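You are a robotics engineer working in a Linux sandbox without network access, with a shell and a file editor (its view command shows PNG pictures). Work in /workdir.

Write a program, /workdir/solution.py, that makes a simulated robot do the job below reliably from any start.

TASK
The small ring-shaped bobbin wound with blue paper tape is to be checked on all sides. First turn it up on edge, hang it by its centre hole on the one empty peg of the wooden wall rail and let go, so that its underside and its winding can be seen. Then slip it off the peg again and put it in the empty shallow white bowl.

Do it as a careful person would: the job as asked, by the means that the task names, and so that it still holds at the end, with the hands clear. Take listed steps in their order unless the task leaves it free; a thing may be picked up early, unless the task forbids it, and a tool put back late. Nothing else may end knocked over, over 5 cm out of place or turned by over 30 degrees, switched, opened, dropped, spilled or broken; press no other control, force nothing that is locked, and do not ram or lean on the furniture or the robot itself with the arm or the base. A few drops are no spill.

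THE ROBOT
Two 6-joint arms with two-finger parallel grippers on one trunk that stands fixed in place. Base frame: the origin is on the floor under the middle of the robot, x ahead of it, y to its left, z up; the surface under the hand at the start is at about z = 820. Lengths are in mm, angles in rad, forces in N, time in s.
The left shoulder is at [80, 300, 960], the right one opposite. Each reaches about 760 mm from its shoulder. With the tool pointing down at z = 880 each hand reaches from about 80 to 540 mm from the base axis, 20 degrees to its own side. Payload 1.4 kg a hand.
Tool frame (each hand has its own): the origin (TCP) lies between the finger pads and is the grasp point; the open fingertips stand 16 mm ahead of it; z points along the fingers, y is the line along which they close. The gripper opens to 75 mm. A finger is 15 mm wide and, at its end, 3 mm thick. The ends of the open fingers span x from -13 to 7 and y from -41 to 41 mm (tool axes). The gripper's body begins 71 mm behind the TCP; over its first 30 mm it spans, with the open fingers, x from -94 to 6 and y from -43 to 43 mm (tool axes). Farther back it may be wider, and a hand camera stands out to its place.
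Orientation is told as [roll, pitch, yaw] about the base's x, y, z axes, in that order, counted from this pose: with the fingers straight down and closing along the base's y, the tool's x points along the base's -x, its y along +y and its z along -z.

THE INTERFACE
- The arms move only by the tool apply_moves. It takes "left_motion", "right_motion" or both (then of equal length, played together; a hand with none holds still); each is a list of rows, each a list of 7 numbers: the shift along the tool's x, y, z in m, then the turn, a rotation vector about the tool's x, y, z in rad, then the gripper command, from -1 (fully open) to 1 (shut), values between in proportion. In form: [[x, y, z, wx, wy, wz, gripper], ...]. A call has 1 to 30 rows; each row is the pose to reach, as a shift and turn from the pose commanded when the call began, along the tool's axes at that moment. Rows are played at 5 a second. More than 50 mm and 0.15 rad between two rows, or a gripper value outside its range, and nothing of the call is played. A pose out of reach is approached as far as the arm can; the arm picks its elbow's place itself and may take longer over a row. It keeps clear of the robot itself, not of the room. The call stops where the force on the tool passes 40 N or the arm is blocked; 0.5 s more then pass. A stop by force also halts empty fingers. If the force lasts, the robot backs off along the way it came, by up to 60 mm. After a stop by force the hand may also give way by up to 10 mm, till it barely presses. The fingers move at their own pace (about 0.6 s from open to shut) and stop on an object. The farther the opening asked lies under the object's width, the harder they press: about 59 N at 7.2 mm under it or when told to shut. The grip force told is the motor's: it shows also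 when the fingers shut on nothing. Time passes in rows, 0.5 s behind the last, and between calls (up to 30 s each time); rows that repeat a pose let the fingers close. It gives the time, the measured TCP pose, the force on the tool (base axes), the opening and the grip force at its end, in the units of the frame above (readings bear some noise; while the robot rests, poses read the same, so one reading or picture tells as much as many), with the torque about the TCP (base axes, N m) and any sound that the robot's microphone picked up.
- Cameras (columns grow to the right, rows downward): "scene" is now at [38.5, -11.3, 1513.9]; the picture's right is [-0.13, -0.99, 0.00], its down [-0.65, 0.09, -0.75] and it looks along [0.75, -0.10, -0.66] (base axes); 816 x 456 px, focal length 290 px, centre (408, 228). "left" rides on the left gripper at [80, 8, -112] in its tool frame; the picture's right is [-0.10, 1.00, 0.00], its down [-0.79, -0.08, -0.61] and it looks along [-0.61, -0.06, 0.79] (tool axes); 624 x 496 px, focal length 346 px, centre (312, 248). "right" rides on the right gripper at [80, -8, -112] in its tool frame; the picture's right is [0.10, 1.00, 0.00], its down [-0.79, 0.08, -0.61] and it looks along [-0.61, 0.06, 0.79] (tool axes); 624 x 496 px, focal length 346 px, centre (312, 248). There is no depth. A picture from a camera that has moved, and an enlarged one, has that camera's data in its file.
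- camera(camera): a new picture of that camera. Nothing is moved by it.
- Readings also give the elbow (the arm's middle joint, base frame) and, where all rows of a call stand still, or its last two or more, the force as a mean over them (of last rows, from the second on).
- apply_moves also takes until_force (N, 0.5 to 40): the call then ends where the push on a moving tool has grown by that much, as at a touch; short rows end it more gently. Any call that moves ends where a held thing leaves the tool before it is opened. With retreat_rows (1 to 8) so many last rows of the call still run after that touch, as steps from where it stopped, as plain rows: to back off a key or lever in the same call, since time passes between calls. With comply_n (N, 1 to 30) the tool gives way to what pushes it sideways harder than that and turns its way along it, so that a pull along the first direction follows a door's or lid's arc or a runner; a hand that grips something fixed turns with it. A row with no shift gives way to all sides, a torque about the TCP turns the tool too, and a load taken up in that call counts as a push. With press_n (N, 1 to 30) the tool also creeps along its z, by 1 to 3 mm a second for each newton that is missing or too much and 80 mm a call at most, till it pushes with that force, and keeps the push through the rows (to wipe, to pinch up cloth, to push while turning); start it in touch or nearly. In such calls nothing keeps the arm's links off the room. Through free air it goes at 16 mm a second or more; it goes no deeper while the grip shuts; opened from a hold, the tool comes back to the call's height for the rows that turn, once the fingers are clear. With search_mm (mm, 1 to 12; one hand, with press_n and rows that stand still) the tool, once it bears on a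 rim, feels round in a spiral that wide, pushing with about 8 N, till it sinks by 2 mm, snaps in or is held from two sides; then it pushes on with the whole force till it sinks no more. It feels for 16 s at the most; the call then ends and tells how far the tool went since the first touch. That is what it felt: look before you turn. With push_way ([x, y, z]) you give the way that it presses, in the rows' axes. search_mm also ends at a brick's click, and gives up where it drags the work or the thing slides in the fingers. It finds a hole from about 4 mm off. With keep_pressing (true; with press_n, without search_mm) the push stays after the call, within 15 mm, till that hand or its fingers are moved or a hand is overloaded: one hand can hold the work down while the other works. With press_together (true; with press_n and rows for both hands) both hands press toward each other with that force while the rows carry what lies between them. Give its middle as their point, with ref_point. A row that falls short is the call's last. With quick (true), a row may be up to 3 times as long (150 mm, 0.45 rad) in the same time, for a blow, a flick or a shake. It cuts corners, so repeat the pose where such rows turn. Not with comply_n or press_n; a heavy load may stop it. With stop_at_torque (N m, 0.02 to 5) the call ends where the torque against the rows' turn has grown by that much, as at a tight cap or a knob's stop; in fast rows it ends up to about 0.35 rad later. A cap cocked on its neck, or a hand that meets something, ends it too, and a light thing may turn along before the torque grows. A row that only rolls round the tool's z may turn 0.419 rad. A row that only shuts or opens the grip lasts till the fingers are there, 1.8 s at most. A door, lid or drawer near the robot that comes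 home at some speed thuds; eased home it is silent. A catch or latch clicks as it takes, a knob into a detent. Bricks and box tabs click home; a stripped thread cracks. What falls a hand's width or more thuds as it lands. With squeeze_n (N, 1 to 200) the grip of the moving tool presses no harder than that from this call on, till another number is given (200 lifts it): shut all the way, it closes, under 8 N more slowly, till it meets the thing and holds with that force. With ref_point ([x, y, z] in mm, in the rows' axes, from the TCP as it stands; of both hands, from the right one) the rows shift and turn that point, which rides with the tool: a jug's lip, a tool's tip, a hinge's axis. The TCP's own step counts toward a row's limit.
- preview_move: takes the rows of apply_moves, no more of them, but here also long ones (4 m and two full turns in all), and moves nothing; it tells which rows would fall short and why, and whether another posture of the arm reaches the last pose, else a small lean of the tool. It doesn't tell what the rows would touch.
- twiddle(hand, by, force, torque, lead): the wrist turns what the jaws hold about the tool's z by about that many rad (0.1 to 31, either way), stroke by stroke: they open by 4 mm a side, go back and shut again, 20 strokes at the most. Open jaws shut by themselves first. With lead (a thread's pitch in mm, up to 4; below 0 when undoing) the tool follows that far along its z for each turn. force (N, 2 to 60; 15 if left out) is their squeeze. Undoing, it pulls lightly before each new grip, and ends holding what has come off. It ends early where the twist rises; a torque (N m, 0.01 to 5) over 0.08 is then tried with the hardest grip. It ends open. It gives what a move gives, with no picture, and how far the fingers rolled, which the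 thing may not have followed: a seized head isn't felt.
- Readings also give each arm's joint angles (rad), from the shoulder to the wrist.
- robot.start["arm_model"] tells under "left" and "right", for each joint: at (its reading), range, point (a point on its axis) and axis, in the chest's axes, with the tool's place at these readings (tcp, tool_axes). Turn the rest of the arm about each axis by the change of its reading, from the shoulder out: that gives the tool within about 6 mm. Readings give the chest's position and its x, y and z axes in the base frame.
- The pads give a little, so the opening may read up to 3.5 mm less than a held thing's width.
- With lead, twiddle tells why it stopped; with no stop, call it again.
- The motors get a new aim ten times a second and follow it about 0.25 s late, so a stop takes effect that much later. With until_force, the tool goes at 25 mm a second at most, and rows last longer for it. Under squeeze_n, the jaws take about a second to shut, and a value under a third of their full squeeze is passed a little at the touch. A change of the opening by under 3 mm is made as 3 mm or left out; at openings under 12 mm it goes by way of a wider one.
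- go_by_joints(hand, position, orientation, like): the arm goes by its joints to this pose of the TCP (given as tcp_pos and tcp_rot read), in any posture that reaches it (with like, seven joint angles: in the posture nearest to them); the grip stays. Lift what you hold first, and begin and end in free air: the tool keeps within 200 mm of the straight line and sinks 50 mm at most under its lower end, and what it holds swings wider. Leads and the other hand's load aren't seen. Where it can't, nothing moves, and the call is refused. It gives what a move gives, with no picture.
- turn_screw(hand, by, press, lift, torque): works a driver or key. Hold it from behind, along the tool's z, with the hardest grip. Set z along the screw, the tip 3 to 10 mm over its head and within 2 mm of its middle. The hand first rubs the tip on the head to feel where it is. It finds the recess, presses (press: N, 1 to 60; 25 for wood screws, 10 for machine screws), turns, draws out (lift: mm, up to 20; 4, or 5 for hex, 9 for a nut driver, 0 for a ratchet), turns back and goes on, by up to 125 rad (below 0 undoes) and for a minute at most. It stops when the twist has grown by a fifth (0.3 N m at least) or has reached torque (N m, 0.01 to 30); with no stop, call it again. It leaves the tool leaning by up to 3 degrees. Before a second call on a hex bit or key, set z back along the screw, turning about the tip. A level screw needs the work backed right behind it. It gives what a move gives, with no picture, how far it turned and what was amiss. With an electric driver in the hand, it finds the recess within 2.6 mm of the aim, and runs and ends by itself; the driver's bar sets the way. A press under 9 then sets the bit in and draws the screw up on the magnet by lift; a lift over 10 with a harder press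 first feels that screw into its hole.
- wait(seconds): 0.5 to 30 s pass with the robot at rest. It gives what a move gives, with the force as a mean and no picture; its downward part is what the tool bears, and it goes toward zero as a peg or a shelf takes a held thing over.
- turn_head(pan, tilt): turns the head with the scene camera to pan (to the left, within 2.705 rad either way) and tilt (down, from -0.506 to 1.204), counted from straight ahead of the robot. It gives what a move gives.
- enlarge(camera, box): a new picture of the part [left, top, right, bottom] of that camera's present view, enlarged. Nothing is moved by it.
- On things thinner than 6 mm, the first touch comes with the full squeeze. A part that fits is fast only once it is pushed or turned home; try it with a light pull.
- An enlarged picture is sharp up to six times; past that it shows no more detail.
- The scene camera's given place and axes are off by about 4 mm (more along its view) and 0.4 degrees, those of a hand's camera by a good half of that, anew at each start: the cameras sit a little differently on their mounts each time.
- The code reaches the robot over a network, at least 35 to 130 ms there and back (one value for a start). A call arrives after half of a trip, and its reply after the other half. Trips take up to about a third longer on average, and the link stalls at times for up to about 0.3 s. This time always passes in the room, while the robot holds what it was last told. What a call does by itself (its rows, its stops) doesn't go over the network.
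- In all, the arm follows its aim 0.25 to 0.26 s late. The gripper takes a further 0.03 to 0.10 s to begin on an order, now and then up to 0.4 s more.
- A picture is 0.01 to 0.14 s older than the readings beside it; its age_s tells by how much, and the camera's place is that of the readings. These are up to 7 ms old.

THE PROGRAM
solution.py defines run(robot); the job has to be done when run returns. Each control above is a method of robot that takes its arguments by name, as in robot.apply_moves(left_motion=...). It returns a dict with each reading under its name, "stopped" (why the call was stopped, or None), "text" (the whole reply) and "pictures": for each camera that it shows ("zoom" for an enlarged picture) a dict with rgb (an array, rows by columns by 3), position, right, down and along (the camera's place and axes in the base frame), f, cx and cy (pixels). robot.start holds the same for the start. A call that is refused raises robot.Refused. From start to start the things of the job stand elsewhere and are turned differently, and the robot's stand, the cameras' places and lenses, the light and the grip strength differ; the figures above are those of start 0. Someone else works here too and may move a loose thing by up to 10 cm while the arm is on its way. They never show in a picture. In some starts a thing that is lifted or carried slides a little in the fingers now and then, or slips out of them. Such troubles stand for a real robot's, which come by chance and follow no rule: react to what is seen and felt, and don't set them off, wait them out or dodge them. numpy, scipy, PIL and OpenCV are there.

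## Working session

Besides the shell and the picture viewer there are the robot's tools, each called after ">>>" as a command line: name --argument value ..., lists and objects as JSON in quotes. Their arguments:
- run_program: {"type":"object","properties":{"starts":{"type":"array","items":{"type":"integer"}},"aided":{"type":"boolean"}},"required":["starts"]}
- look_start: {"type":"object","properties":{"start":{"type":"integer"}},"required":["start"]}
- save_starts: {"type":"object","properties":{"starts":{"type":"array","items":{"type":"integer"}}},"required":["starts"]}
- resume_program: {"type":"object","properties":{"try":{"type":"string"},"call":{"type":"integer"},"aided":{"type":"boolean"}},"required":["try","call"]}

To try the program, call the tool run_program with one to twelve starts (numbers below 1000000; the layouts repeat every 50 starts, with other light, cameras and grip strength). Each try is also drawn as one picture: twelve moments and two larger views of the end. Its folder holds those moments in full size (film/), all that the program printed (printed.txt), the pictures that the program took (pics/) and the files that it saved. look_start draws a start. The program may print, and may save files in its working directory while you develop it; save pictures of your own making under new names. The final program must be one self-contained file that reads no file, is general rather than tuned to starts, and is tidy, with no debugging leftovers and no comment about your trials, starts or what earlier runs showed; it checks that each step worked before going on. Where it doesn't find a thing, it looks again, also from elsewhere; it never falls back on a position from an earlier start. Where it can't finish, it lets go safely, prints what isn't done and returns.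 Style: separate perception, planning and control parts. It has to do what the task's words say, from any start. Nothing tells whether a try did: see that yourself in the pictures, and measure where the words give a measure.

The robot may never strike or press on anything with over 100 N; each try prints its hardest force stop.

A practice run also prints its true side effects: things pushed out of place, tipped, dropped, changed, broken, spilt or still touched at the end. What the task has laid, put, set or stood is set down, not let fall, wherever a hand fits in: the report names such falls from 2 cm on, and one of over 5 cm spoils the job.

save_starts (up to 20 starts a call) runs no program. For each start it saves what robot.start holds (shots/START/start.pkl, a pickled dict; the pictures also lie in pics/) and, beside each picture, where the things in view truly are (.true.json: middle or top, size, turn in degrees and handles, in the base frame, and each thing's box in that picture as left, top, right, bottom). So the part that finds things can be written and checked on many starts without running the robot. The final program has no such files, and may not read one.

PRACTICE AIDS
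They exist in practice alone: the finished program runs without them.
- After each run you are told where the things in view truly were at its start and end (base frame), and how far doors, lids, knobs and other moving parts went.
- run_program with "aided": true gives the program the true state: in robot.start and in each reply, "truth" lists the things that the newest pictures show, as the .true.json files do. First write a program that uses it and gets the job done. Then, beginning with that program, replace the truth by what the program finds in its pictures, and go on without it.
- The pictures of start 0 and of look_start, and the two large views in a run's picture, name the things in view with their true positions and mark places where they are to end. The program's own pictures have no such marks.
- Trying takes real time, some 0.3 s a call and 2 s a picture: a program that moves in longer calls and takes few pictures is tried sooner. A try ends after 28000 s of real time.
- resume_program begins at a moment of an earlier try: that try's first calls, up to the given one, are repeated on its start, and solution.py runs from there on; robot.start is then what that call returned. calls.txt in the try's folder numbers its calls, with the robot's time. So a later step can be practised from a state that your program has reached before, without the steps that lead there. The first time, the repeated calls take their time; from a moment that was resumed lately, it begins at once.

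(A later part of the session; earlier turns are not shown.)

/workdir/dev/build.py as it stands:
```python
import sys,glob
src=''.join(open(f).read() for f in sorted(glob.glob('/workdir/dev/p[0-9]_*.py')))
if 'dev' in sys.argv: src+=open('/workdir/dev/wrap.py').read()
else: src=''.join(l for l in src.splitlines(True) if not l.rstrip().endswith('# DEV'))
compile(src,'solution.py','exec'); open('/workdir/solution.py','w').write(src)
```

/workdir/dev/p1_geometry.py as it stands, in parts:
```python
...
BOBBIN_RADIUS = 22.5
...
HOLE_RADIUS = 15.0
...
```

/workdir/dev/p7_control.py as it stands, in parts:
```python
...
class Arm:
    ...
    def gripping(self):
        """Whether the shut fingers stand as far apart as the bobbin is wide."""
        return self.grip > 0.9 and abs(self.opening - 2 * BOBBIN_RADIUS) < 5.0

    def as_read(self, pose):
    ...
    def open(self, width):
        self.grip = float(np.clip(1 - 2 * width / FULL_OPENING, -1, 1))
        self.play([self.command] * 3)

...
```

View /workdir/runs/010_start1/film.png

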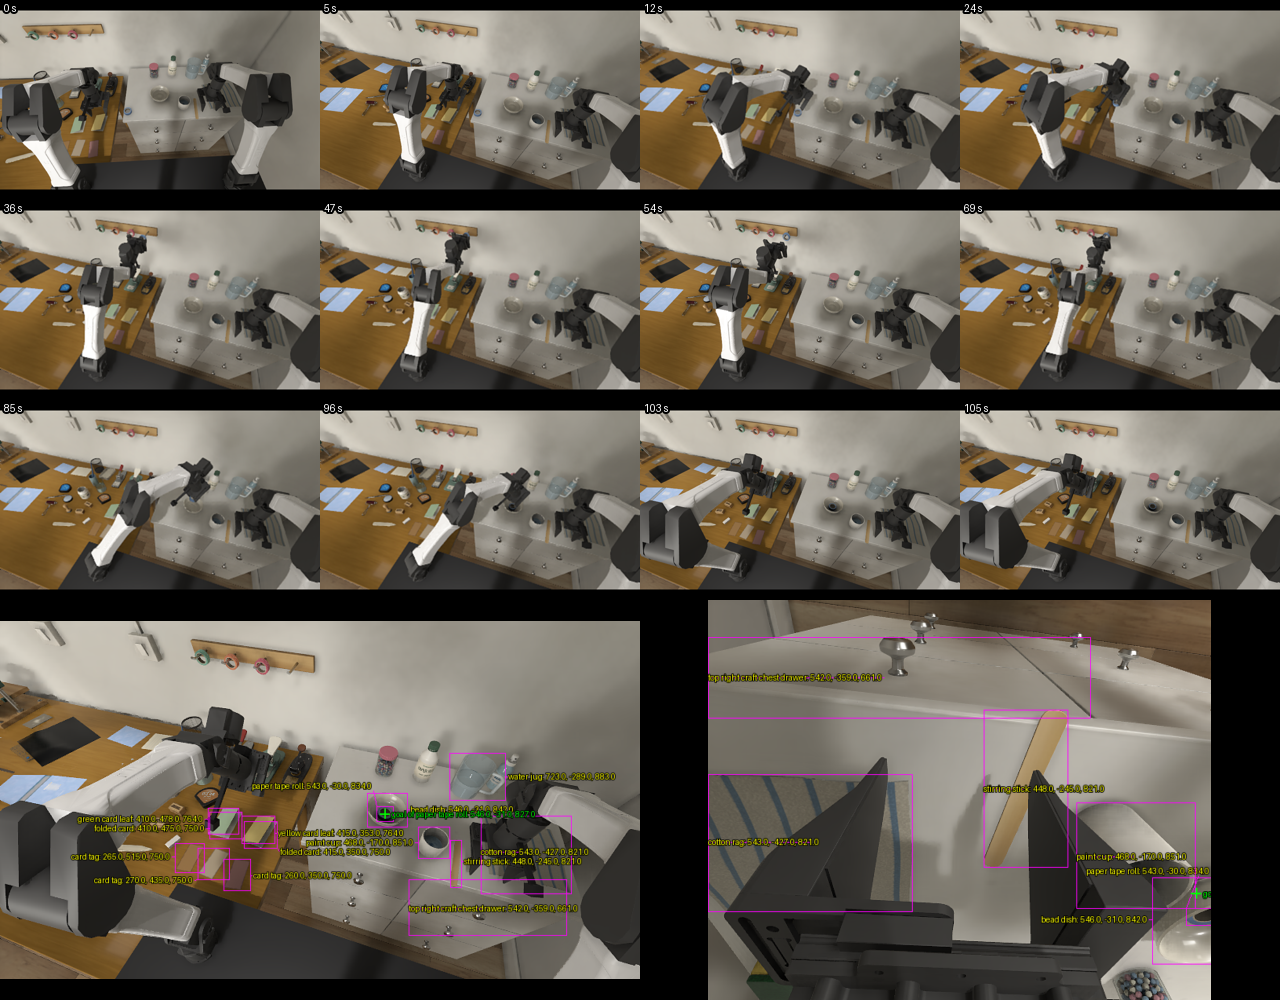

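```bash
cd /workdir; for r in 009_start1 009_start2 009_start6 010_start1; do echo == $r; python3 - <<E
import json
L=[json.loads(l) for l in open('runs/$r/log.jsonl')]
print([(l['n'],l['r'].get('left_grip_width'),l['r'].get('left_grasp_force')) for l in L if l['name']=='apply_moves' and l['r'].get('left_grip_width',99)<50][:40])
E
done; grep -h "held" runs/009_start2/dev.txt | cut -c1-150 | head -30;  grep -h "held" runs/009_start1/dev.txt | cut -c1-150 | head -40
```

```text
== 009_start1
[(22, 41.6, 12.5), (24, 41.6, 13.1), (26, 41.3, 12.6), (27, 41.3, 13.0), (29, 41.3, 12.9), (31, 41.3, 12.9), (33, 41.3, 13.0), (35, 41.3, 13.4), (51, 42.2, 13.3), (53, 42.2, 12.9), (54, 42.2, 13.2), (55, 42.2, 13.1), (57, 42.2, 13.0), (59, 42.2, 13.3), (60, 42.2, 12.3), (62, 42.2, 12.3), (67, 42.2, 12.3), (68, 42.2, 12.5), (70, 42.2, 13.2), (72, 42.2, 12.1), (73, 42.2, 12.9), (74, 42.2, 12.8), (76, 42.2, 12.8), (77, 42.2, 13.0), (81, 41.6, 10.6), (82, 41.6, 10.8), (84, 41.6, 10.3), (85, 41.6, 10.4), (86, 41.6, 10.2), (88, 41.6, 10.3), (89, 41.6, 10.7), (91, 41.6, 10.2), (92, 13.4, 0.1), (109, 41.9, 12.7), (111, 41.9, 12.9), (116, 41.9, 12.9), (117, 41.9, 12.4), (118, 41.9, 12.9), (120, 41.9, 12.6), (121, 41.9, 12.8)]
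== 009_start2
[(20, 42.3, 13.1), (22, 42.3, 12.8), (24, 42.3, 12.8), (25, 42.3, 12.9), (27, 42.3, 13.0), (28, 42.3, 12.9), (30, 42.3, 12.9), (31, 42.3, 12.8), (33, 42.3, 12.9), (34, 42.3, 12.8), (35, 42.3, 13.3), (37, 42.3, 13.2), (38, 42.3, 12.4), (39, 42.3, 12.9), (41, 42.3, 12.7), (42, 42.3, 13.1), (44, 42.3, 12.7), (60, 42.3, 12.6), (62, 42.3, 12.2), (64, 42.3, 12.7), (65, 42.3, 12.4), (67, 42.3, 12.4), (72, 42.3, 12.8), (73, 42.3, 12.6), (75, 42.3, 13.0), (76, 42.3, 12.5), (77, 42.3, 12.8), (79, 42.3, 12.4), (81, 42.3, 12.4), (82, 42.3, 11.9)]
== 009_start6
[(20, 43.3, 12.3), (22, 43.3, 12.5), (24, 43.3, 12.1), (25, 43.3, 10.3), (27, 42.9, 9.7), (29, 42.9, 10.0), (30, 42.9, 10.1), (31, 42.9, 10.0), (33, 42.9, 9.4), (35, 42.9, 9.1), (52, 43.3, 10.0), (54, 43.3, 9.7), (56, 43.3, 9.7), (58, 43.3, 9.9), (63, 41.4, 11.5), (64, 41.4, 12.1), (66, 41.4, 11.8), (68, 41.4, 12.4)]
== 010_start1
[(20, 41.0, 25.7), (21, 41.0, 25.8), (23, 41.0, 25.0), (24, 41.0, 25.8), (26, 40.6, 27.3), (28, 40.6, 27.4), (29, 40.6, 27.5), (31, 40.6, 28.0), (32, 40.6, 27.1), (34, 40.6, 27.5), (36, 40.6, 27.2), (37, 40.6, 27.4), (52, 41.6, 26.0), (53, 41.6, 25.7), (55, 41.3, 27.9), (56, 41.3, 27.4), (57, 41.3, 27.5), (59, 41.3, 27.5), (61, 41.0, 27.3), (62, 41.0, 27.0), (64, 41.0, 27.2), (65, 41.0, 27.4), (67, 40.6, 26.6)]
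[21] 376,126,828/0 dish 501,12,842/0 held [-3.7 -0.1 13.5] 21.555957455806187 0.9534683574748666 42.3
[23] 378,125,856/0 dish 501,12,842/0 held [-3.6 -0.1 13.5] 21.636101720787202 0.9342872888983457 42.3
[26] 644,395,1089/83 dish 501,12,842/0 held [-4.1 -0.1 14.1] 21.098099481710758 0.9712586200013725 42.3
[29] 682,397,1119/89 dish 501,12,842/0 held [-4.1 -0.1 14.1] 21.230891534040467 0.9671705007529144 42.3
[32] 679,396,1119/89 dish 501,12,842/0 held [-4.1 -0.1 14.1] 21.183611395568892 0.967683817960689 42.3
[36] 713,397,1112/89 dish 501,12,842/0 held [-4.1 -0.1 14.1] 21.289700937418345 0.9660492374956917 42.3
[40] 712,395,1115/89 dish 501,12,842/0 held [-4.1 -0.1 14.1] 21.292086568435277 0.9674659002259302 42.3
[43] 740,395,1110/89 dish 501,12,842/0 held [-4.5 -0.2 14.6] 21.20454167485084 0.9076221060586743 42.3
[45] 739,395,1104/88 dish 501,12,842/0 held [-4.8 -0.2 14.9] 21.138744981579563 0.9097825148295093 42.3
[61] 739,396,1104/90 dish 501,12,842/0 held [-2.1 -0.1 14.5] 20.88575022660005 0.9055225941393216 42.3
[63] 737,395,1112/90 dish 501,12,842/0 held [-2.  -0.1 14.4] 21.043237500507814 0.8989036943252344 42.3
[66] 711,392,1117/90 dish 501,12,842/0 held [-1.8 -0.1 14.1] 20.905578470572067 0.9639619946982363 42.3
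[68] 666,395,1122/90 dish 501,12,842/0 held [-1.8 -0.1 14. ] 20.842820506838752 0.9705451076533511 42.3
[74] 494,14,900/1 dish 501,12,842/0 held [-1.2 -0.  13.4] 21.123948738709114 0.9435286510128053 42.3
[78] 496,14,883/1 dish 501,12,842/0 held [-1.2 -0.1 13.3] 21.09363593114884 0.9384521574261934 42.3
[80] 498,12,881/1 dish 501,12,842/0 held [-1.2 -0.1 13.3] 21.06204049606901 0.9366591603131411 42.3
[83] 498,13,836/0 dish 501,12,842/0 held [-2.  -0.1 14.2] 20.670814665548153 0.7891450320946077 42.3
[23] 444,165,828/0 dish 546,-31,842/0 held [ 3.2 -0.1 16.1] 21.87981287557806 0.9261784003499333 41.6
[25] 443,165,855/0 dish 546,-31,842/0 held [ 3.3 -0.1 15.9] 21.994735609941806 0.9124001624595574 41.6
[28] 696,343,1089/90 dish 546,-31,842/0 held [ 5.  -0.1 21.3] 12.780039113726437 0.9246372606820146 41.3
[30] 731,347,1120/89 dish 546,-31,842/0 held [ 4.8 -0.1 21.7] 12.585060901038734 0.9288625241784121 41.3
[32] 761,344,1117/89 dish 546,-31,842/0 held [ 4.8 -0.2 21.8] 12.64968964947249 0.9257877039421649 41.3
[34] 789,346,1112/85 dish 546,-31,842/0 held [ 5.3 -0.2 22.2] 16.11807298499357 0.8630293032805876 41.3
[36] 788,345,1105/85 dish 546,-31,842/0 held [ 5.3 -0.1 22.2] 16.250851989326563 0.8759292922476763 41.3
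[52] 790,343,1104/90 dish 546,-31,842/0 held [ 0.9 -0.1 14.1] 30.458242826035477 0.9114709188983011 42.2
[56] 788,344,1117/91 dish 546,-31,842/0 held [ 0.7 -0.1 14.6] 30.060490377183967 0.895826655447132 42.2
[58] 789,345,1111/91 dish 546,-31,842/0 held [ 0.9 -0.1 14.3] 30.301393561048947 0.8980348103498832 42.2
[61] 762,344,1116/91 dish 546,-31,842/0 held [ 0.8 -0.1 14.2] 30.222370024867107 0.977335654007051 42.2
[63] 717,346,1124/90 dish 546,-31,842/0 held [ 0.9 -0.  14.1] 30.15080203627418 0.983112828324177 42.2
[69] 530,-26,906/2 dish 546,-31,842/0 held [ 1.4 -0.1 13.5] 30.502818087215932 0.9282931104475187 42.2
[71] 544,-32,881/1 dish 546,-31,842/0 held [ 1.4  0.  13.3] 30.60876129002636 0.9451658234868778 42.2
[75] 542,-27,835/1 dish 546,-31,842/0 Setback: the held bobbin was not seen.
[83] 527,-23,895/1 dish 546,-31,842/0 held [ 3.8  0.  18.2] 30.487234272735485 0.949839454206448 41.6
[87] 544,-31,879/4 dish 546,-31,842/0 held [ 4.8  0.  20.8] 26.363576075199987 0.9456999804685284 41.6
[90] 546,-29,838/4 dish 546,-31,842/0 Setback: the held bobbin was not seen.
   STOP 92 stopped in row 11 (left hand): the held thing left the tool; the commanded pose is now the measured one
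Setback: the move was stopped: stopped in row 11 (left hand): the held thing left the tool; the commanded pose is now the measured one.
[110] 456,146,828/0 dish 546,-31,842/0 held [-1.  -0.1 13.2] 21.81216062772339 0.9510605923612371 41.9
[112] 455,147,854/1 dish 546,-31,842/0 held [-0.9 -0.1 13.1] 21.907007829522055 0.9379590876046572 41.9
[119] 537,-32,911/9 dish 546,-31,842/0 held [-1.  -0.2 13.2] 22.159350796867685 0.9173731120763159 41.9
[123] 545,-30,878/8 dish 546,-31,842/0 held [-1.  -0.1 13.3] 22.137983534847137 0.9366385802968721 41.9
[126] 545,-30,840/8 dish 546,-31,842/0 Setback: the held bobbin was not seen.
[134] 542,-34,891/14 dish 546,-31,842/0 held [ 5.1  0.  21.2] 17.040158609424278 0.9270056141035246 41.6
   STOP 139 stopped in row 13 (left hand): the held thing left the tool; the commanded pose is now the measured one
Setback: the move was stopped: stopped in row 13 (left hand): the held thing left the tool; the commanded pose is now the measured one.
```

```bash
cd /workdir/dev; python3 - <<'E'
s=open('p7_control.py').read()
s=s.replace('''        """Whether the shut fingers stand as far apart as the bobbin is wide."""
        return self.grip > 0.9 and abs(self.opening - 2 * BOBBIN_RADIUS) < 5.0
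''','''        """Whether the shut fingers stand about as far apart as the bobbin is wide."""
        return self.grip > 0.9 and 2 * HOLE_RADIUS < self.opening < 2 * BOBBIN_RADIUS + 4
''')
open('p7_control.py','w').write(s)
E
python3 build.py dev
```

```text
(no output)
```

>>> run_program --starts '[7,13,28,30,33,36,17,9]' --aided true

```text
start 7: the program ran to its end; ended at 111 s after 78 calls; force stops 0; side effects: none; picture: runs/011_start7/film.png
truly, at the start (base frame, mm): paper tape roll middle [437.0, 105.0, 827.0], turned -77.0 degrees; fourth tape peg top [700.0, 295.0, 1119.0], turned -90.0 degrees; bead dish top [429.0, -53.0, 827.0], turned -150.0 degrees; stirring stick middle [351.0, -295.0, 821.0], turned -6.0 degrees; paint cup middle [371.0, -220.0, 851.0], turned -90.0 degrees; yellow card leaf middle [315.0, 303.0, 764.0], turned to 158.0 degrees (shut 180.0, open 0.0); folded card middle [315.0, 300.0, 750.0], turned -95.0 degrees; cotton rag middle [443.0, -477.0, 821.0], its own corners [[336.0, -380.0, 821.0], [344.0, -578.0, 821.0], [543.0, -570.0, 821.0], [535.0, -373.0, 821.0]], 100% lying open; green card leaf middle [310.0, 428.0, 764.0], turned to 158.0 degrees (shut 180.0, open 0.0); folded card middle [310.0, 425.0, 750.0], turned -87.0 degrees; water jug middle [623.0, -339.0, 883.0], turned 70.0 degrees; seal embosser ram middle [596.0, 275.0, 771.0], slid to 0.0 (shut 0.0, open 6.0); top right craft chest drawer middle [442.0, -409.0, 661.0], slid to 0.0 (shut 0.0, open 343.0); seal embosser lever middle [641.0, 273.0, 819.0], turned to -0.0 degrees (shut 0.0, open 24.0); seal embosser middle [615.0, 274.0, 776.0], turned -93.0 degrees; bead dish middle [429.0, -53.0, 842.0], turned -150.0 degrees
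truly, at the end (base frame, mm): paper tape roll middle [425.0, -51.0, 834.0], turned -81.0 degrees; fourth tape peg top [700.0, 295.0, 1119.0], turned -90.0 degrees; bead dish top [427.0, -51.0, 827.0], turned -152.0 degrees; stirring stick middle [351.0, -295.0, 821.0], turned -6.0 degrees; paint cup middle [371.0, -220.0, 851.0], turned -90.0 degrees; cotton rag middle [443.0, -477.0, 821.0], its own corners [[336.0, -380.0, 821.0], [344.0, -578.0, 821.0], [543.0, -570.0, 821.0], [535.0, -373.0, 821.0]], 100% lying open; water jug middle [623.0, -339.0, 883.0], turned 70.0 degrees; yellow card leaf middle [315.0, 303.0, 764.0], turned to 158.0 degrees (shut 180.0, open 0.0); folded card middle [315.0, 300.0, 750.0], turned -95.0 degrees; top right craft chest drawer middle [442.0, -409.0, 661.0], slid to 0.0 (shut 0.0, open 343.0); bead dish middle [427.0, -51.0, 842.0], turned -152.0 degrees; green card leaf middle [310.0, 428.0, 764.0], turned to 158.0 degrees (shut 180.0, open 0.0); folded card middle [310.0, 425.0, 750.0], turned -87.0 degrees; glue bottle middle [650.0, -180.0, 894.0], turned -82.0 degrees; lid middle [650.0, -180.0, 963.0], turned -82.0 degrees; seal embosser lever middle [641.0, 273.0, 819.0], turned to -0.0 degrees (shut 0.0, open 24.0)
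truly, parts that move: yellow card leaf turns from 180 (shut) to 0 (open) degrees: 158 at the start, 158 to 158 on the way, 158 at the end; green card leaf turns from 180 (shut) to 0 (open) degrees: 158 at the start, 158 to 158 on the way, 158 at the end; seal embosser ram slides from 0 (shut) to 6 (open) mm: 0 at the start, 0 to 0 on the way, 0 at the end; top right craft chest drawer slides from 0 (shut) to 343 (open) mm: 0 at the start, 0 to 0 on the way, 0 at the end; seal embosser lever turns from 0 (shut) to 24 (open) degrees: -0 at the start, -0 to -0 on the way, -0 at the end; top left craft chest drawer slides from 0 (shut) to 343 (open) mm: 0 at the start, 0 to 0 on the way, 0 at the end; corner rounder lever turns from 0 (shut) to 24 (open) degrees: -0 at the start, -0 to -0 on the way, -0 at the end
Done: the bobbin has hung on the peg and now lies in the bowl.
real 148 cpu 23

start 13: the program ran to its end; ended at 104 s after 75 calls; force stops 0; side effects: none; picture: runs/011_start13/film.png
truly, at the start (base frame, mm): paper tape roll middle [575.0, 151.0, 827.0], turned -121.0 degrees; fourth tape peg top [800.0, 345.0, 1119.0], turned -90.0 degrees; bead dish top [617.0, 2.0, 827.0], turned -168.0 degrees; yellow card leaf middle [415.0, 353.0, 764.0], turned to 158.0 degrees (shut 180.0, open 0.0); folded card middle [415.0, 350.0, 750.0], turned -95.0 degrees; stirring stick middle [510.0, -212.0, 821.0], turned -6.0 degrees; card tag middle [260.0, 350.0, 750.0], turned -81.0 degrees; cotton rag middle [543.0, -427.0, 821.0], its own corners [[436.0, -330.0, 821.0], [444.0, -528.0, 821.0], [643.0, -520.0, 821.0], [635.0, -323.0, 821.0]], 100% lying open; paint cup middle [530.0, -137.0, 851.0], turned -90.0 degrees; green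 card leaf middle [410.0, 478.0, 764.0], turned to 158.0 degrees (shut 180.0, open 0.0); folded card middle [410.0, 475.0, 750.0], turned -87.0 degrees; card tag middle [270.0, 435.0, 750.0], turned -94.0 degrees; top right craft chest drawer middle [542.0, -359.0, 661.0], slid to 0.0 (shut 0.0, open 343.0); card tag middle [265.0, 515.0, 750.0], turned -84.0 degrees; seal embosser ram middle [696.0, 325.0, 771.0], slid to 0.0 (shut 0.0, open 6.0); ink pad lid middle [485.0, 585.0, 762.0], turned -78.0 degrees
truly, at the end (base frame, mm): paper tape roll middle [615.0, 5.0, 834.0], turned -134.0 degrees; fourth tape peg top [800.0, 345.0, 1119.0], turned -90.0 degrees; bead dish top [616.0, 3.0, 827.0], turned -169.0 degrees; stirring stick middle [510.0, -212.0, 821.0], turned -6.0 degrees; cotton rag middle [543.0, -427.0, 821.0], its own corners [[436.0, -330.0, 821.0], [444.0, -528.0, 821.0], [643.0, -520.0, 821.0], [635.0, -323.0, 821.0]], 100% lying open; paint cup middle [530.0, -137.0, 851.0], turned -90.0 degrees; yellow card leaf middle [415.0, 353.0, 764.0], turned to 158.0 degrees (shut 180.0, open 0.0); folded card middle [415.0, 350.0, 750.0], turned -95.0 degrees; top right craft chest drawer middle [542.0, -359.0, 661.0], slid to 0.0 (shut 0.0, open 343.0); green card leaf middle [410.0, 478.0, 764.0], turned to 158.0 degrees (shut 180.0, open 0.0); card tag middle [260.0, 350.0, 750.0], turned -81.0 degrees; folded card middle [410.0, 475.0, 750.0], turned -87.0 degrees; card tag middle [270.0, 435.0, 750.0], turned -94.0 degrees; water jug middle [723.0, -289.0, 883.0], turned 70.0 degrees; card tag middle [265.0, 515.0, 750.0], turned -84.0 degrees; ink pad lid middle [485.0, 585.0, 762.0], turned -78.0 degrees
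truly, parts that move: yellow card leaf turns from 180 (shut) to 0 (open) degrees: 158 at the start, 158 to 158 on the way, 158 at the end; green card leaf turns from 180 (shut) to 0 (open) degrees: 158 at the start, 158 to 158 on the way, 158 at the end; top right craft chest drawer slides from 0 (shut) to 343 (open) mm: 0 at the start, 0 to 0 on the way, 0 at the end; seal embosser ram slides from 0 (shut) to 6 (open) mm: 0 at the start, 0 to 0 on the way, 0 at the end; seal embosser lever turns from 0 (shut) to 24 (open) degrees: -0 at the start, -0 to -0 on the way, -0 at the end; top left craft chest drawer slides from 0 (shut) to 343 (open) mm: 0 at the start, 0 to 0 on the way, 0 at the end; corner rounder lever turns from 0 (shut) to 24 (open) degrees: -0 at the start, -0 to -0 on the way, -0 at the end
Done: the bobbin has hung on the peg and now lies in the bowl.
real 141 cpu 21

start 28: the program ran to its end; ended at 109 s after 78 calls; force stops 0; side effects: none; picture: runs/011_start28/film.png
truly, at the start (base frame, mm): paper tape roll middle [473.0, 118.0, 827.0], turned 17.0 degrees; fourth tape peg top [800.0, 345.0, 1119.0], turned -90.0 degrees; bead dish top [618.0, -17.0, 827.0], turned 7.0 degrees; yellow card leaf middle [415.0, 353.0, 764.0], turned to 158.0 degrees (shut 180.0, open 0.0); folded card middle [415.0, 350.0, 750.0], turned -95.0 degrees; stirring stick middle [554.0, -245.0, 821.0], turned -6.0 degrees; card tag middle [260.0, 350.0, 750.0], turned -81.0 degrees; cotton rag middle [543.0, -427.0, 821.0], its own corners [[436.0, -330.0, 821.0], [444.0, -528.0, 821.0], [643.0, -520.0, 821.0], [635.0, -323.0, 821.0]], 100% lying open; green card leaf middle [410.0, 478.0, 764.0], turned to 158.0 degrees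 (shut 180.0, open 0.0); folded card middle [410.0, 475.0, 750.0], turned -87.0 degrees; paint cup middle [574.0, -170.0, 851.0], turned -90.0 degrees; card tag middle [270.0, 435.0, 750.0], turned -94.0 degrees; top right craft chest drawer middle [542.0, -359.0, 661.0], slid to 0.0 (shut 0.0, open 343.0); card tag middle [265.0, 515.0, 750.0], turned -84.0 degrees; ink pad lid middle [485.0, 585.0, 762.0], turned -78.0 degrees; ink pad middle [485.0, 585.0, 756.0], turned -78.0 degrees
truly, at the end (base frame, mm): paper tape roll middle [615.0, -15.0, 834.0], turned 7.0 degrees; fourth tape peg top [800.0, 345.0, 1119.0], turned -90.0 degrees; bead dish top [618.0, -17.0, 827.0], turned 7.0 degrees; stirring stick middle [554.0, -245.0, 821.0], turned -6.0 degrees; cotton rag middle [543.0, -427.0, 821.0], its own corners [[436.0, -330.0, 821.0], [444.0, -528.0, 821.0], [643.0, -520.0, 821.0], [635.0, -323.0, 821.0]], 100% lying open; paint cup middle [574.0, -170.0, 851.0], turned -90.0 degrees; yellow card leaf middle [415.0, 353.0, 764.0], turned to 158.0 degrees (shut 180.0, open 0.0); folded card middle [415.0, 350.0, 750.0], turned -95.0 degrees; green card leaf middle [410.0, 478.0, 764.0], turned to 158.0 degrees (shut 180.0, open 0.0); top right craft chest drawer middle [542.0, -359.0, 661.0], slid to 0.0 (shut 0.0, open 343.0); card tag middle [260.0, 350.0, 750.0], turned -81.0 degrees; folded card middle [410.0, 475.0, 750.0], turned -87.0 degrees; card tag middle [270.0, 435.0, 750.0], turned -94.0 degrees; water jug middle [723.0, -289.0, 883.0], turned 70.0 degrees; card tag middle [265.0, 515.0, 750.0], turned -84.0 degrees; ink pad lid middle [485.0, 585.0, 762.0], turned -78.0 degrees
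truly, parts that move: yellow card leaf turns from 180 (shut) to 0 (open) degrees: 158 at the start, 158 to 158 on the way, 158 at the end; green card leaf turns from 180 (shut) to 0 (open) degrees: 158 at the start, 158 to 158 on the way, 158 at the end; top right craft chest drawer slides from 0 (shut) to 343 (open) mm: 0 at the start, 0 to 0 on the way, 0 at the end; seal embosser lever turns from 0 (shut) to 24 (open) degrees: -0 at the start, -0 to -0 on the way, -0 at the end; top left craft chest drawer slides from 0 (shut) to 343 (open) mm: 0 at the start, 0 to 0 on the way, 0 at the end; seal embosser ram slides from 0 (shut) to 6 (open) mm: 0 at the start, 0 to 0 on the way, 0 at the end; corner rounder lever turns from 0 (shut) to 24 (open) degrees: -0 at the start, -0 to -0 on the way, -0 at the end
Done: the bobbin has hung on the peg and now lies in the bowl.
real 146 cpu 22

start 30: the program ran to its end; ended at 111 s after 80 calls; force stops 0; side effects: none; picture: runs/011_start30/film.png
truly, at the start (base frame, mm): paper tape roll middle [528.0, 57.0, 827.0], turned 62.0 degrees; fourth tape peg top [750.0, 345.0, 1119.0], turned -90.0 degrees; bead dish top [502.0, -55.0, 827.0], turned 7.0 degrees; stirring stick middle [425.0, -245.0, 821.0], turned -6.0 degrees; yellow card leaf middle [365.0, 353.0, 764.0], turned to 158.0 degrees (shut 180.0, open 0.0); folded card middle [365.0, 350.0, 750.0], turned -95.0 degrees; paint cup middle [445.0, -170.0, 851.0], turned -90.0 degrees; cotton rag middle [493.0, -427.0, 821.0], its own corners [[386.0, -330.0, 821.0], [394.0, -528.0, 821.0], [593.0, -520.0, 821.0], [585.0, -323.0, 821.0]], 100% lying open; green card leaf middle [360.0, 478.0, 764.0], turned to 158.0 degrees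 (shut 180.0, open 0.0); folded card middle [360.0, 475.0, 750.0], turned -87.0 degrees; card tag middle [210.0, 350.0, 750.0], turned -81.0 degrees; top right craft chest drawer middle [492.0, -359.0, 661.0], slid to 0.0 (shut 0.0, open 343.0); card tag middle [220.0, 435.0, 750.0], turned -94.0 degrees; bead dish middle [502.0, -55.0, 842.0], turned 7.0 degrees; seal embosser ram middle [646.0, 325.0, 771.0], slid to 0.0 (shut 0.0, open 6.0); water jug middle [673.0, -289.0, 883.0], turned 70.0 degrees
truly, at the end (base frame, mm): paper tape roll middle [500.0, -53.0, 834.0], turned 100.0 degrees; fourth tape peg top [750.0, 345.0, 1119.0], turned -90.0 degrees; bead dish top [501.0, -54.0, 827.0], turned 6.0 degrees; stirring stick middle [425.0, -245.0, 821.0], turned -6.0 degrees; paint cup middle [445.0, -170.0, 851.0], turned -90.0 degrees; cotton rag middle [493.0, -427.0, 821.0], its own corners [[386.0, -330.0, 821.0], [394.0, -528.0, 821.0], [593.0, -520.0, 821.0], [585.0, -323.0, 821.0]], 100% lying open; yellow card leaf middle [365.0, 353.0, 764.0], turned to 158.0 degrees (shut 180.0, open 0.0); folded card middle [365.0, 350.0, 750.0], turned -95.0 degrees; top right craft chest drawer middle [492.0, -359.0, 661.0], slid to 0.0 (shut 0.0, open 343.0); green card leaf middle [360.0, 478.0, 764.0], turned to 158.0 degrees (shut 180.0, open 0.0); folded card middle [360.0, 475.0, 750.0], turned -87.0 degrees; bead dish middle [501.0, -54.0, 842.0], turned 6.0 degrees; water jug middle [673.0, -289.0, 883.0], turned 70.0 degrees; card tag middle [210.0, 350.0, 750.0], turned -81.0 degrees; card tag middle [220.0, 435.0, 750.0], turned -94.0 degrees; seal embosser lever middle [691.0, 323.0, 819.0], turned to -0.0 degrees (shut 0.0, open 24.0)
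truly, parts that move: yellow card leaf turns from 180 (shut) to 0 (open) degrees: 158 at the start, 158 to 158 on the way, 158 at the end; green card leaf turns from 180 (shut) to 0 (open) degrees: 158 at the start, 158 to 158 on the way, 158 at the end; top right craft chest drawer slides from 0 (shut) to 343 (open) mm: 0 at the start, 0 to 0 on the way, 0 at the end; seal embosser ram slides from 0 (shut) to 6 (open) mm: 0 at the start, 0 to 0 on the way, 0 at the end; seal embosser lever turns from 0 (shut) to 24 (open) degrees: -0 at the start, -0 to -0 on the way, -0 at the end; top left craft chest drawer slides from 0 (shut) to 343 (open) mm: 0 at the start, 0 to 0 on the way, 0 at the end; mister button slides from 0 (shut) to 7 (open) mm: -0 at the start, -0 to -0 on the way, -0 at the end; corner rounder lever turns from 0 (shut) to 24 (open) degrees: -0 at the start, -0 to -0 on the way, -0 at the end
Done: the bobbin has hung on the peg and now lies in the bowl.
real 146 cpu 21

start 33: the program ran to its end; ended at 114 s after 83 calls; force stops 0; side effects: none; picture: runs/011_start33/film.png
truly, at the start (base frame, mm): paper tape roll middle [685.0, 155.0, 827.0], turned -71.0 degrees; fourth tape peg top [800.0, 345.0, 1119.0], turned -90.0 degrees; bead dish top [524.0, -11.0, 827.0], turned -149.0 degrees; yellow card leaf middle [415.0, 353.0, 764.0], turned to 158.0 degrees (shut 180.0, open 0.0); folded card middle [415.0, 350.0, 750.0], turned -95.0 degrees; stirring stick middle [561.0, -245.0, 821.0], turned -6.0 degrees; card tag middle [260.0, 350.0, 750.0], turned -81.0 degrees; cotton rag middle [543.0, -427.0, 821.0], its own corners [[436.0, -330.0, 821.0], [444.0, -528.0, 821.0], [643.0, -520.0, 821.0], [635.0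, -323.0, 821.0]], 100% lying open; green card leaf middle [410.0, 478.0, 764.0], turned to 158.0 degrees (shut 180.0, open 0.0); folded card middle [410.0, 475.0, 750.0], turned -87.0 degrees; paint cup middle [581.0, -170.0, 851.0], turned -90.0 degrees; card tag middle [270.0, 435.0, 750.0], turned -94.0 degrees; top right craft chest drawer middle [542.0, -359.0, 661.0], slid to 0.0 (shut 0.0, open 343.0); card tag middle [265.0, 515.0, 750.0], turned -84.0 degrees; bead dish middle [524.0, -11.0, 842.0], turned -149.0 degrees; ink pad lid middle [485.0, 585.0, 762.0], turned -78.0 degrees
truly, at the end (base frame, mm): paper tape roll middle [523.0, -9.0, 834.0], turned -104.0 degrees; fourth tape peg top [800.0, 345.0, 1119.0], turned -90.0 degrees; bead dish top [524.0, -11.0, 827.0], turned -149.0 degrees; stirring stick middle [561.0, -245.0, 821.0], turned -6.0 degrees; cotton rag middle [543.0, -427.0, 821.0], its own corners [[436.0, -330.0, 821.0], [444.0, -528.0, 821.0], [643.0, -520.0, 821.0], [635.0, -323.0, 821.0]], 100% lying open; yellow card leaf middle [415.0, 353.0, 764.0], turned to 158.0 degrees (shut 180.0, open 0.0); folded card middle [415.0, 350.0, 750.0], turned -95.0 degrees; paint cup middle [581.0, -170.0, 851.0], turned -90.0 degrees; green card leaf middle [410.0, 478.0, 764.0], turned to 158.0 degrees (shut 180.0, open 0.0); card tag middle [260.0, 350.0, 750.0], turned -81.0 degrees; folded card middle [410.0, 475.0, 750.0], turned -87.0 degrees; top right craft chest drawer middle [542.0, -359.0, 661.0], slid to 0.0 (shut 0.0, open 343.0); card tag middle [270.0, 435.0, 750.0], turned -94.0 degrees; bead dish middle [524.0, -11.0, 842.0], turned -149.0 degrees; card tag middle [265.0, 515.0, 750.0], turned -84.0 degrees; water jug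 middle [723.0, -289.0, 883.0], turned 70.0 degrees
truly, parts that move: yellow card leaf turns from 180 (shut) to 0 (open) degrees: 158 at the start, 158 to 158 on the way, 158 at the end; green card leaf turns from 180 (shut) to 0 (open) degrees: 158 at the start, 158 to 158 on the way, 158 at the end; top right craft chest drawer slides from 0 (shut) to 343 (open) mm: 0 at the start, 0 to 0 on the way, 0 at the end; seal embosser ram slides from 0 (shut) to 6 (open) mm: 0 at the start, 0 to 0 on the way, 0 at the end; seal embosser lever turns from 0 (shut) to 24 (open) degrees: -0 at the start, -0 to -0 on the way, -0 at the end; top left craft chest drawer slides from 0 (shut) to 343 (open) mm: 0 at the start, 0 to 0 on the way, 0 at the end; corner rounder lever turns from 0 (shut) to 24 (open) degrees: -0 at the start, -0 to -0 on the way, -0 at the end
Done: the bobbin has hung on the peg and now lies in the bowl.
real 155 cpu 25

start 36: the program ran to its end; ended at 102 s after 71 calls; force stops 0; side effects: none; picture: runs/011_start36/film.png
truly, at the start (base frame, mm): paper tape roll middle [252.0, 163.0, 827.0], turned 11.0 degrees; fourth tape peg top [650.0, 345.0, 1119.0], turned -90.0 degrees; bead dish top [426.0, 9.0, 827.0], turned -51.0 degrees; stirring stick middle [295.0, -245.0, 821.0], turned -6.0 degrees; cotton rag middle [393.0, -427.0, 821.0], its own corners [[286.0, -330.0, 821.0], [294.0, -528.0, 821.0], [493.0, -520.0, 821.0], [485.0, -323.0, 821.0]], 100% lying open; paint cup middle [315.0, -170.0, 851.0], turned -90.0 degrees; water jug middle [573.0, -289.0, 883.0], turned 70.0 degrees; yellow card leaf middle [265.0, 353.0, 764.0], turned to 158.0 degrees (shut 180.0, open 0.0); seal embosser ram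 middle [546.0, 325.0, 771.0], slid to 0.0 (shut 0.0, open 6.0); folded card middle [265.0, 350.0, 750.0], turned -95.0 degrees; seal embosser lever middle [591.0, 323.0, 819.0], turned to -0.0 degrees (shut 0.0, open 24.0); seal embosser middle [565.0, 324.0, 776.0], turned -93.0 degrees; top right craft chest drawer middle [392.0, -359.0, 661.0], slid to 0.0 (shut 0.0, open 343.0); water mister middle [630.0, -370.0, 878.0], turned -90.0 degrees; corner rounder middle [555.0, 450.0, 776.0], turned -91.0 degrees; green card leaf middle [260.0, 478.0, 764.0], turned to 158.0 degrees (shut 180.0, open 0.0)
truly, at the end (base frame, mm): paper tape roll middle [425.0, 10.0, 834.0], turned -2.0 degrees; fourth tape peg top [650.0, 345.0, 1119.0], turned -90.0 degrees; bead dish top [426.0, 9.0, 827.0], turned -51.0 degrees; stirring stick middle [295.0, -245.0, 821.0], turned -6.0 degrees; cotton rag middle [393.0, -427.0, 821.0], its own corners [[286.0, -330.0, 821.0], [294.0, -528.0, 821.0], [493.0, -520.0, 821.0], [485.0, -323.0, 821.0]], 100% lying open; paint cup middle [315.0, -170.0, 851.0], turned -90.0 degrees; water jug middle [573.0, -289.0, 883.0], turned 70.0 degrees; top right craft chest drawer middle [392.0, -359.0, 661.0], slid to 0.0 (shut 0.0, open 343.0); water mister middle [630.0, -370.0, 878.0], turned -90.0 degrees; seal embosser lever middle [591.0, 323.0, 819.0], turned to -0.0 degrees (shut 0.0, open 24.0); yellow card leaf middle [265.0, 353.0, 764.0], turned to 158.0 degrees (shut 180.0, open 0.0); folded card middle [265.0, 350.0, 750.0], turned -95.0 degrees; glue bottle middle [600.0, -130.0, 894.0], turned -82.0 degrees; sponge middle [600.0, -470.0, 836.0]; lid middle [600.0, -130.0, 963.0], turned -82.0 degrees; seal embosser middle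 [565.0, 324.0, 776.0], turned -93.0 degrees
truly, parts that move: yellow card leaf turns from 180 (shut) to 0 (open) degrees: 158 at the start, 158 to 158 on the way, 158 at the end; seal embosser ram slides from 0 (shut) to 6 (open) mm: 0 at the start, 0 to 0 on the way, 0 at the end; seal embosser lever turns from 0 (shut) to 24 (open) degrees: -0 at the start, -0 to -0 on the way, -0 at the end; top right craft chest drawer slides from 0 (shut) to 343 (open) mm: 0 at the start, 0 to 0 on the way, 0 at the end; green card leaf turns from 180 (shut) to 0 (open) degrees: 158 at the start, 158 to 158 on the way, 158 at the end; corner rounder lever turns from 0 (shut) to 24 (open) degrees: -0 at the start, -0 to -0 on the way, -0 at the end; top left craft chest drawer slides from 0 (shut) to 343 (open) mm: 0 at the start, 0 to 0 on the way, 0 at the end
Done: the bobbin has hung on the peg and now lies in the bowl.
real 130 cpu 20

start 17: the program ran to its end; ended at 111 s after 82 calls; force stops 0; side effects: none; picture: runs/011_start17/film.png
truly, at the start (base frame, mm): paper tape roll middle [468.0, 121.0, 827.0], turned 164.0 degrees; fourth tape peg top [700.0, 395.0, 1119.0], turned -90.0 degrees; bead dish top [440.0, 2.0, 827.0], turned -90.0 degrees; cotton rag middle [443.0, -377.0, 821.0], its own corners [[336.0, -280.0, 821.0], [344.0, -478.0, 821.0], [543.0, -470.0, 821.0], [535.0, -273.0, 821.0]], 100% lying open; stirring stick middle [434.0, -195.0, 821.0], turned -6.0 degrees; yellow card leaf middle [315.0, 403.0, 764.0], turned to 158.0 degrees (shut 180.0, open 0.0); folded card middle [315.0, 400.0, 750.0], turned -95.0 degrees; paint cup middle [454.0, -120.0, 851.0], turned -90.0 degrees; top right craft chest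 drawer middle [442.0, -309.0, 661.0], slid to 0.0 (shut 0.0, open 343.0); seal embosser ram middle [596.0, 375.0, 771.0], slid to 0.0 (shut 0.0, open 6.0); water jug middle [623.0, -239.0, 883.0], turned 70.0 degrees; seal embosser lever middle [641.0, 373.0, 819.0], turned to -0.0 degrees (shut 0.0, open 24.0); seal embosser middle [615.0, 374.0, 776.0], turned -93.0 degrees; green card leaf middle [310.0, 528.0, 764.0], turned to 158.0 degrees (shut 180.0, open 0.0); folded card middle [310.0, 525.0, 750.0], turned -87.0 degrees; water mister middle [680.0, -320.0, 878.0], turned -90.0 degrees
truly, at the end (base frame, mm): paper tape roll middle [437.0, 3.0, 834.0], turned 141.0 degrees; fourth tape peg top [700.0, 395.0, 1119.0], turned -90.0 degrees; bead dish top [440.0, 2.0, 827.0], turned -90.0 degrees; cotton rag middle [443.0, -377.0, 821.0], its own corners [[336.0, -280.0, 821.0], [344.0, -478.0, 821.0], [543.0, -470.0, 821.0], [535.0, -273.0, 821.0]], 100% lying open; stirring stick middle [434.0, -195.0, 821.0], turned -6.0 degrees; paint cup middle [454.0, -120.0, 851.0], turned -90.0 degrees; top right craft chest drawer middle [442.0, -309.0, 661.0], slid to 0.0 (shut 0.0, open 343.0); yellow card leaf middle [315.0, 403.0, 764.0], turned to 158.0 degrees (shut 180.0, open 0.0); water jug middle [623.0, -239.0, 883.0], turned 70.0 degrees; folded card middle [315.0, 400.0, 750.0], turned -95.0 degrees; water mister middle [680.0, -320.0, 878.0], turned -90.0 degrees; sponge middle [650.0, -420.0, 836.0]; mister pump head middle [680.0, -320.0, 884.0], turned -90.0 degrees; seal embosser lever middle [641.0, 373.0, 819.0], turned to -0.0 degrees (shut 0.0, open 24.0); mister button middle [680.0, -320.0, 953.0], slid to -0.0 (shut 0.0, open 7.0); bead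 dish middle [440.0, 2.0, 842.0], turned -90.0 degrees
truly, parts that move: yellow card leaf turns from 180 (shut) to 0 (open) degrees: 158 at the start, 158 to 158 on the way, 158 at the end; top right craft chest drawer slides from 0 (shut) to 343 (open) mm: 0 at the start, 0 to 0 on the way, 0 at the end; seal embosser ram slides from 0 (shut) to 6 (open) mm: 0 at the start, 0 to 0 on the way, 0 at the end; seal embosser lever turns from 0 (shut) to 24 (open) degrees: -0 at the start, -0 to -0 on the way, -0 at the end; green card leaf turns from 180 (shut) to 0 (open) degrees: 158 at the start, 158 to 158 on the way, 158 at the end; top left craft chest drawer slides from 0 (shut) to 343 (open) mm: 0 at the start, 0 to 0 on the way, 0 at the end; corner rounder lever turns from 0 (shut) to 24 (open) degrees: -0 at the start, -0 to -0 on the way, -0 at the end; mister button slides from 0 (shut) to 7 (open) mm: -0 at the start, -0 to -0 on the way, -0 at the end
Done: the bobbin has hung on the peg and now lies in the bowl.
real 143 cpu 22

start 9: the program ran to its end; ended at 104 s after 72 calls; force stops 0; side effects: none; picture: runs/011_start9/film.png
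truly, at the start (base frame, mm): paper tape roll middle [498.0, 186.0, 827.0], turned 11.0 degrees; fourth tape peg top [750.0, 395.0, 1119.0], turned -90.0 degrees; bead dish top [453.0, 53.0, 827.0], turned -59.0 degrees; cotton rag middle [493.0, -377.0, 821.0], its own corners [[386.0, -280.0, 821.0], [394.0, -478.0, 821.0], [593.0, -470.0, 821.0], [585.0, -273.0, 821.0]], 100% lying open; yellow card leaf middle [365.0, 403.0, 764.0], turned to 158.0 degrees (shut 180.0, open 0.0); stirring stick middle [460.0, -164.0, 821.0], turned -6.0 degrees; folded card middle [365.0, 400.0, 750.0], turned -95.0 degrees; paint cup middle [480.0, -89.0, 851.0], turned -90.0 degrees; top right craft chest drawer middle [492.0, -309.0, 661.0], slid to 0.0 (shut 0.0, open 343.0); card tag middle [210.0, 400.0, 750.0], turned -81.0 degrees; bead dish middle [453.0, 53.0, 842.0], turned -59.0 degrees; green card leaf middle [360.0, 528.0, 764.0], turned to 158.0 degrees (shut 180.0, open 0.0); folded card middle [360.0, 525.0, 750.0], turned -87.0 degrees; seal embosser ram middle [646.0, 375.0, 771.0], slid to 0.0 (shut 0.0, open 6.0); water jug middle [673.0, -239.0, 883.0], turned 70.0 degrees; seal embosser middle [665.0, 374.0, 776.0], turned -93.0 degrees
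truly, at the end (base frame, mm): paper tape roll middle [451.0, 53.0, 834.0], turned -9.0 degrees; fourth tape peg top [750.0, 395.0, 1119.0], turned -90.0 degrees; bead dish top [453.0, 53.0, 827.0], turned -59.0 degrees; cotton rag middle [493.0, -377.0, 821.0], its own corners [[386.0, -280.0, 821.0], [394.0, -478.0, 821.0], [593.0, -470.0, 821.0], [585.0, -273.0, 821.0]], 100% lying open; stirring stick middle [460.0, -164.0, 821.0], turned -6.0 degrees; paint cup middle [480.0, -89.0, 851.0], turned -90.0 degrees; yellow card leaf middle [365.0, 403.0, 764.0], turned to 158.0 degrees (shut 180.0, open 0.0); folded card middle [365.0, 400.0, 750.0], turned -95.0 degrees; top right craft chest drawer middle [492.0, -309.0, 661.0], slid to 0.0 (shut 0.0, open 343.0); water jug middle [673.0, -239.0, 883.0], turned 70.0 degrees; green card leaf middle [360.0, 528.0, 764.0], turned to 158.0 degrees (shut 180.0, open 0.0); bead dish middle [453.0, 53.0, 842.0], turned -59.0 degrees; folded card middle [360.0, 525.0, 750.0], turned -87.0 degrees; card tag middle [210.0, 400.0, 750.0], turned -81.0 degrees; sponge middle [700.0, -420.0, 836.0]; water mister middle [730.0, -320.0, 878.0], turned -90.0 degrees
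truly, parts that move: yellow card leaf turns from 180 (shut) to 0 (open) degrees: 158 at the start, 158 to 158 on the way, 158 at the end; top right craft chest drawer slides from 0 (shut) to 343 (open) mm: 0 at the start, 0 to 0 on the way, 0 at the end; green card leaf turns from 180 (shut) to 0 (open) degrees: 158 at the start, 158 to 158 on the way, 158 at the end; seal embosser ram slides from 0 (shut) to 6 (open) mm: 0 at the start, 0 to 0 on the way, 0 at the end; seal embosser lever turns from 0 (shut) to 24 (open) degrees: -0 at the start, -0 to -0 on the way, -0 at the end; top left craft chest drawer slides from 0 (shut) to 343 (open) mm: 0 at the start, 0 to 0 on the way, 0 at the end; mister button slides from 0 (shut) to 7 (open) mm: -0 at the start, -0 to -0 on the way, -0 at the end; corner rounder lever turns from 0 (shut) to 24 (open) degrees: -0 at the start, -0 to -0 on the way, -0 at the end
Done: the bobbin has hung on the peg and now lies in the bowl.
real 136 cpu 20
```

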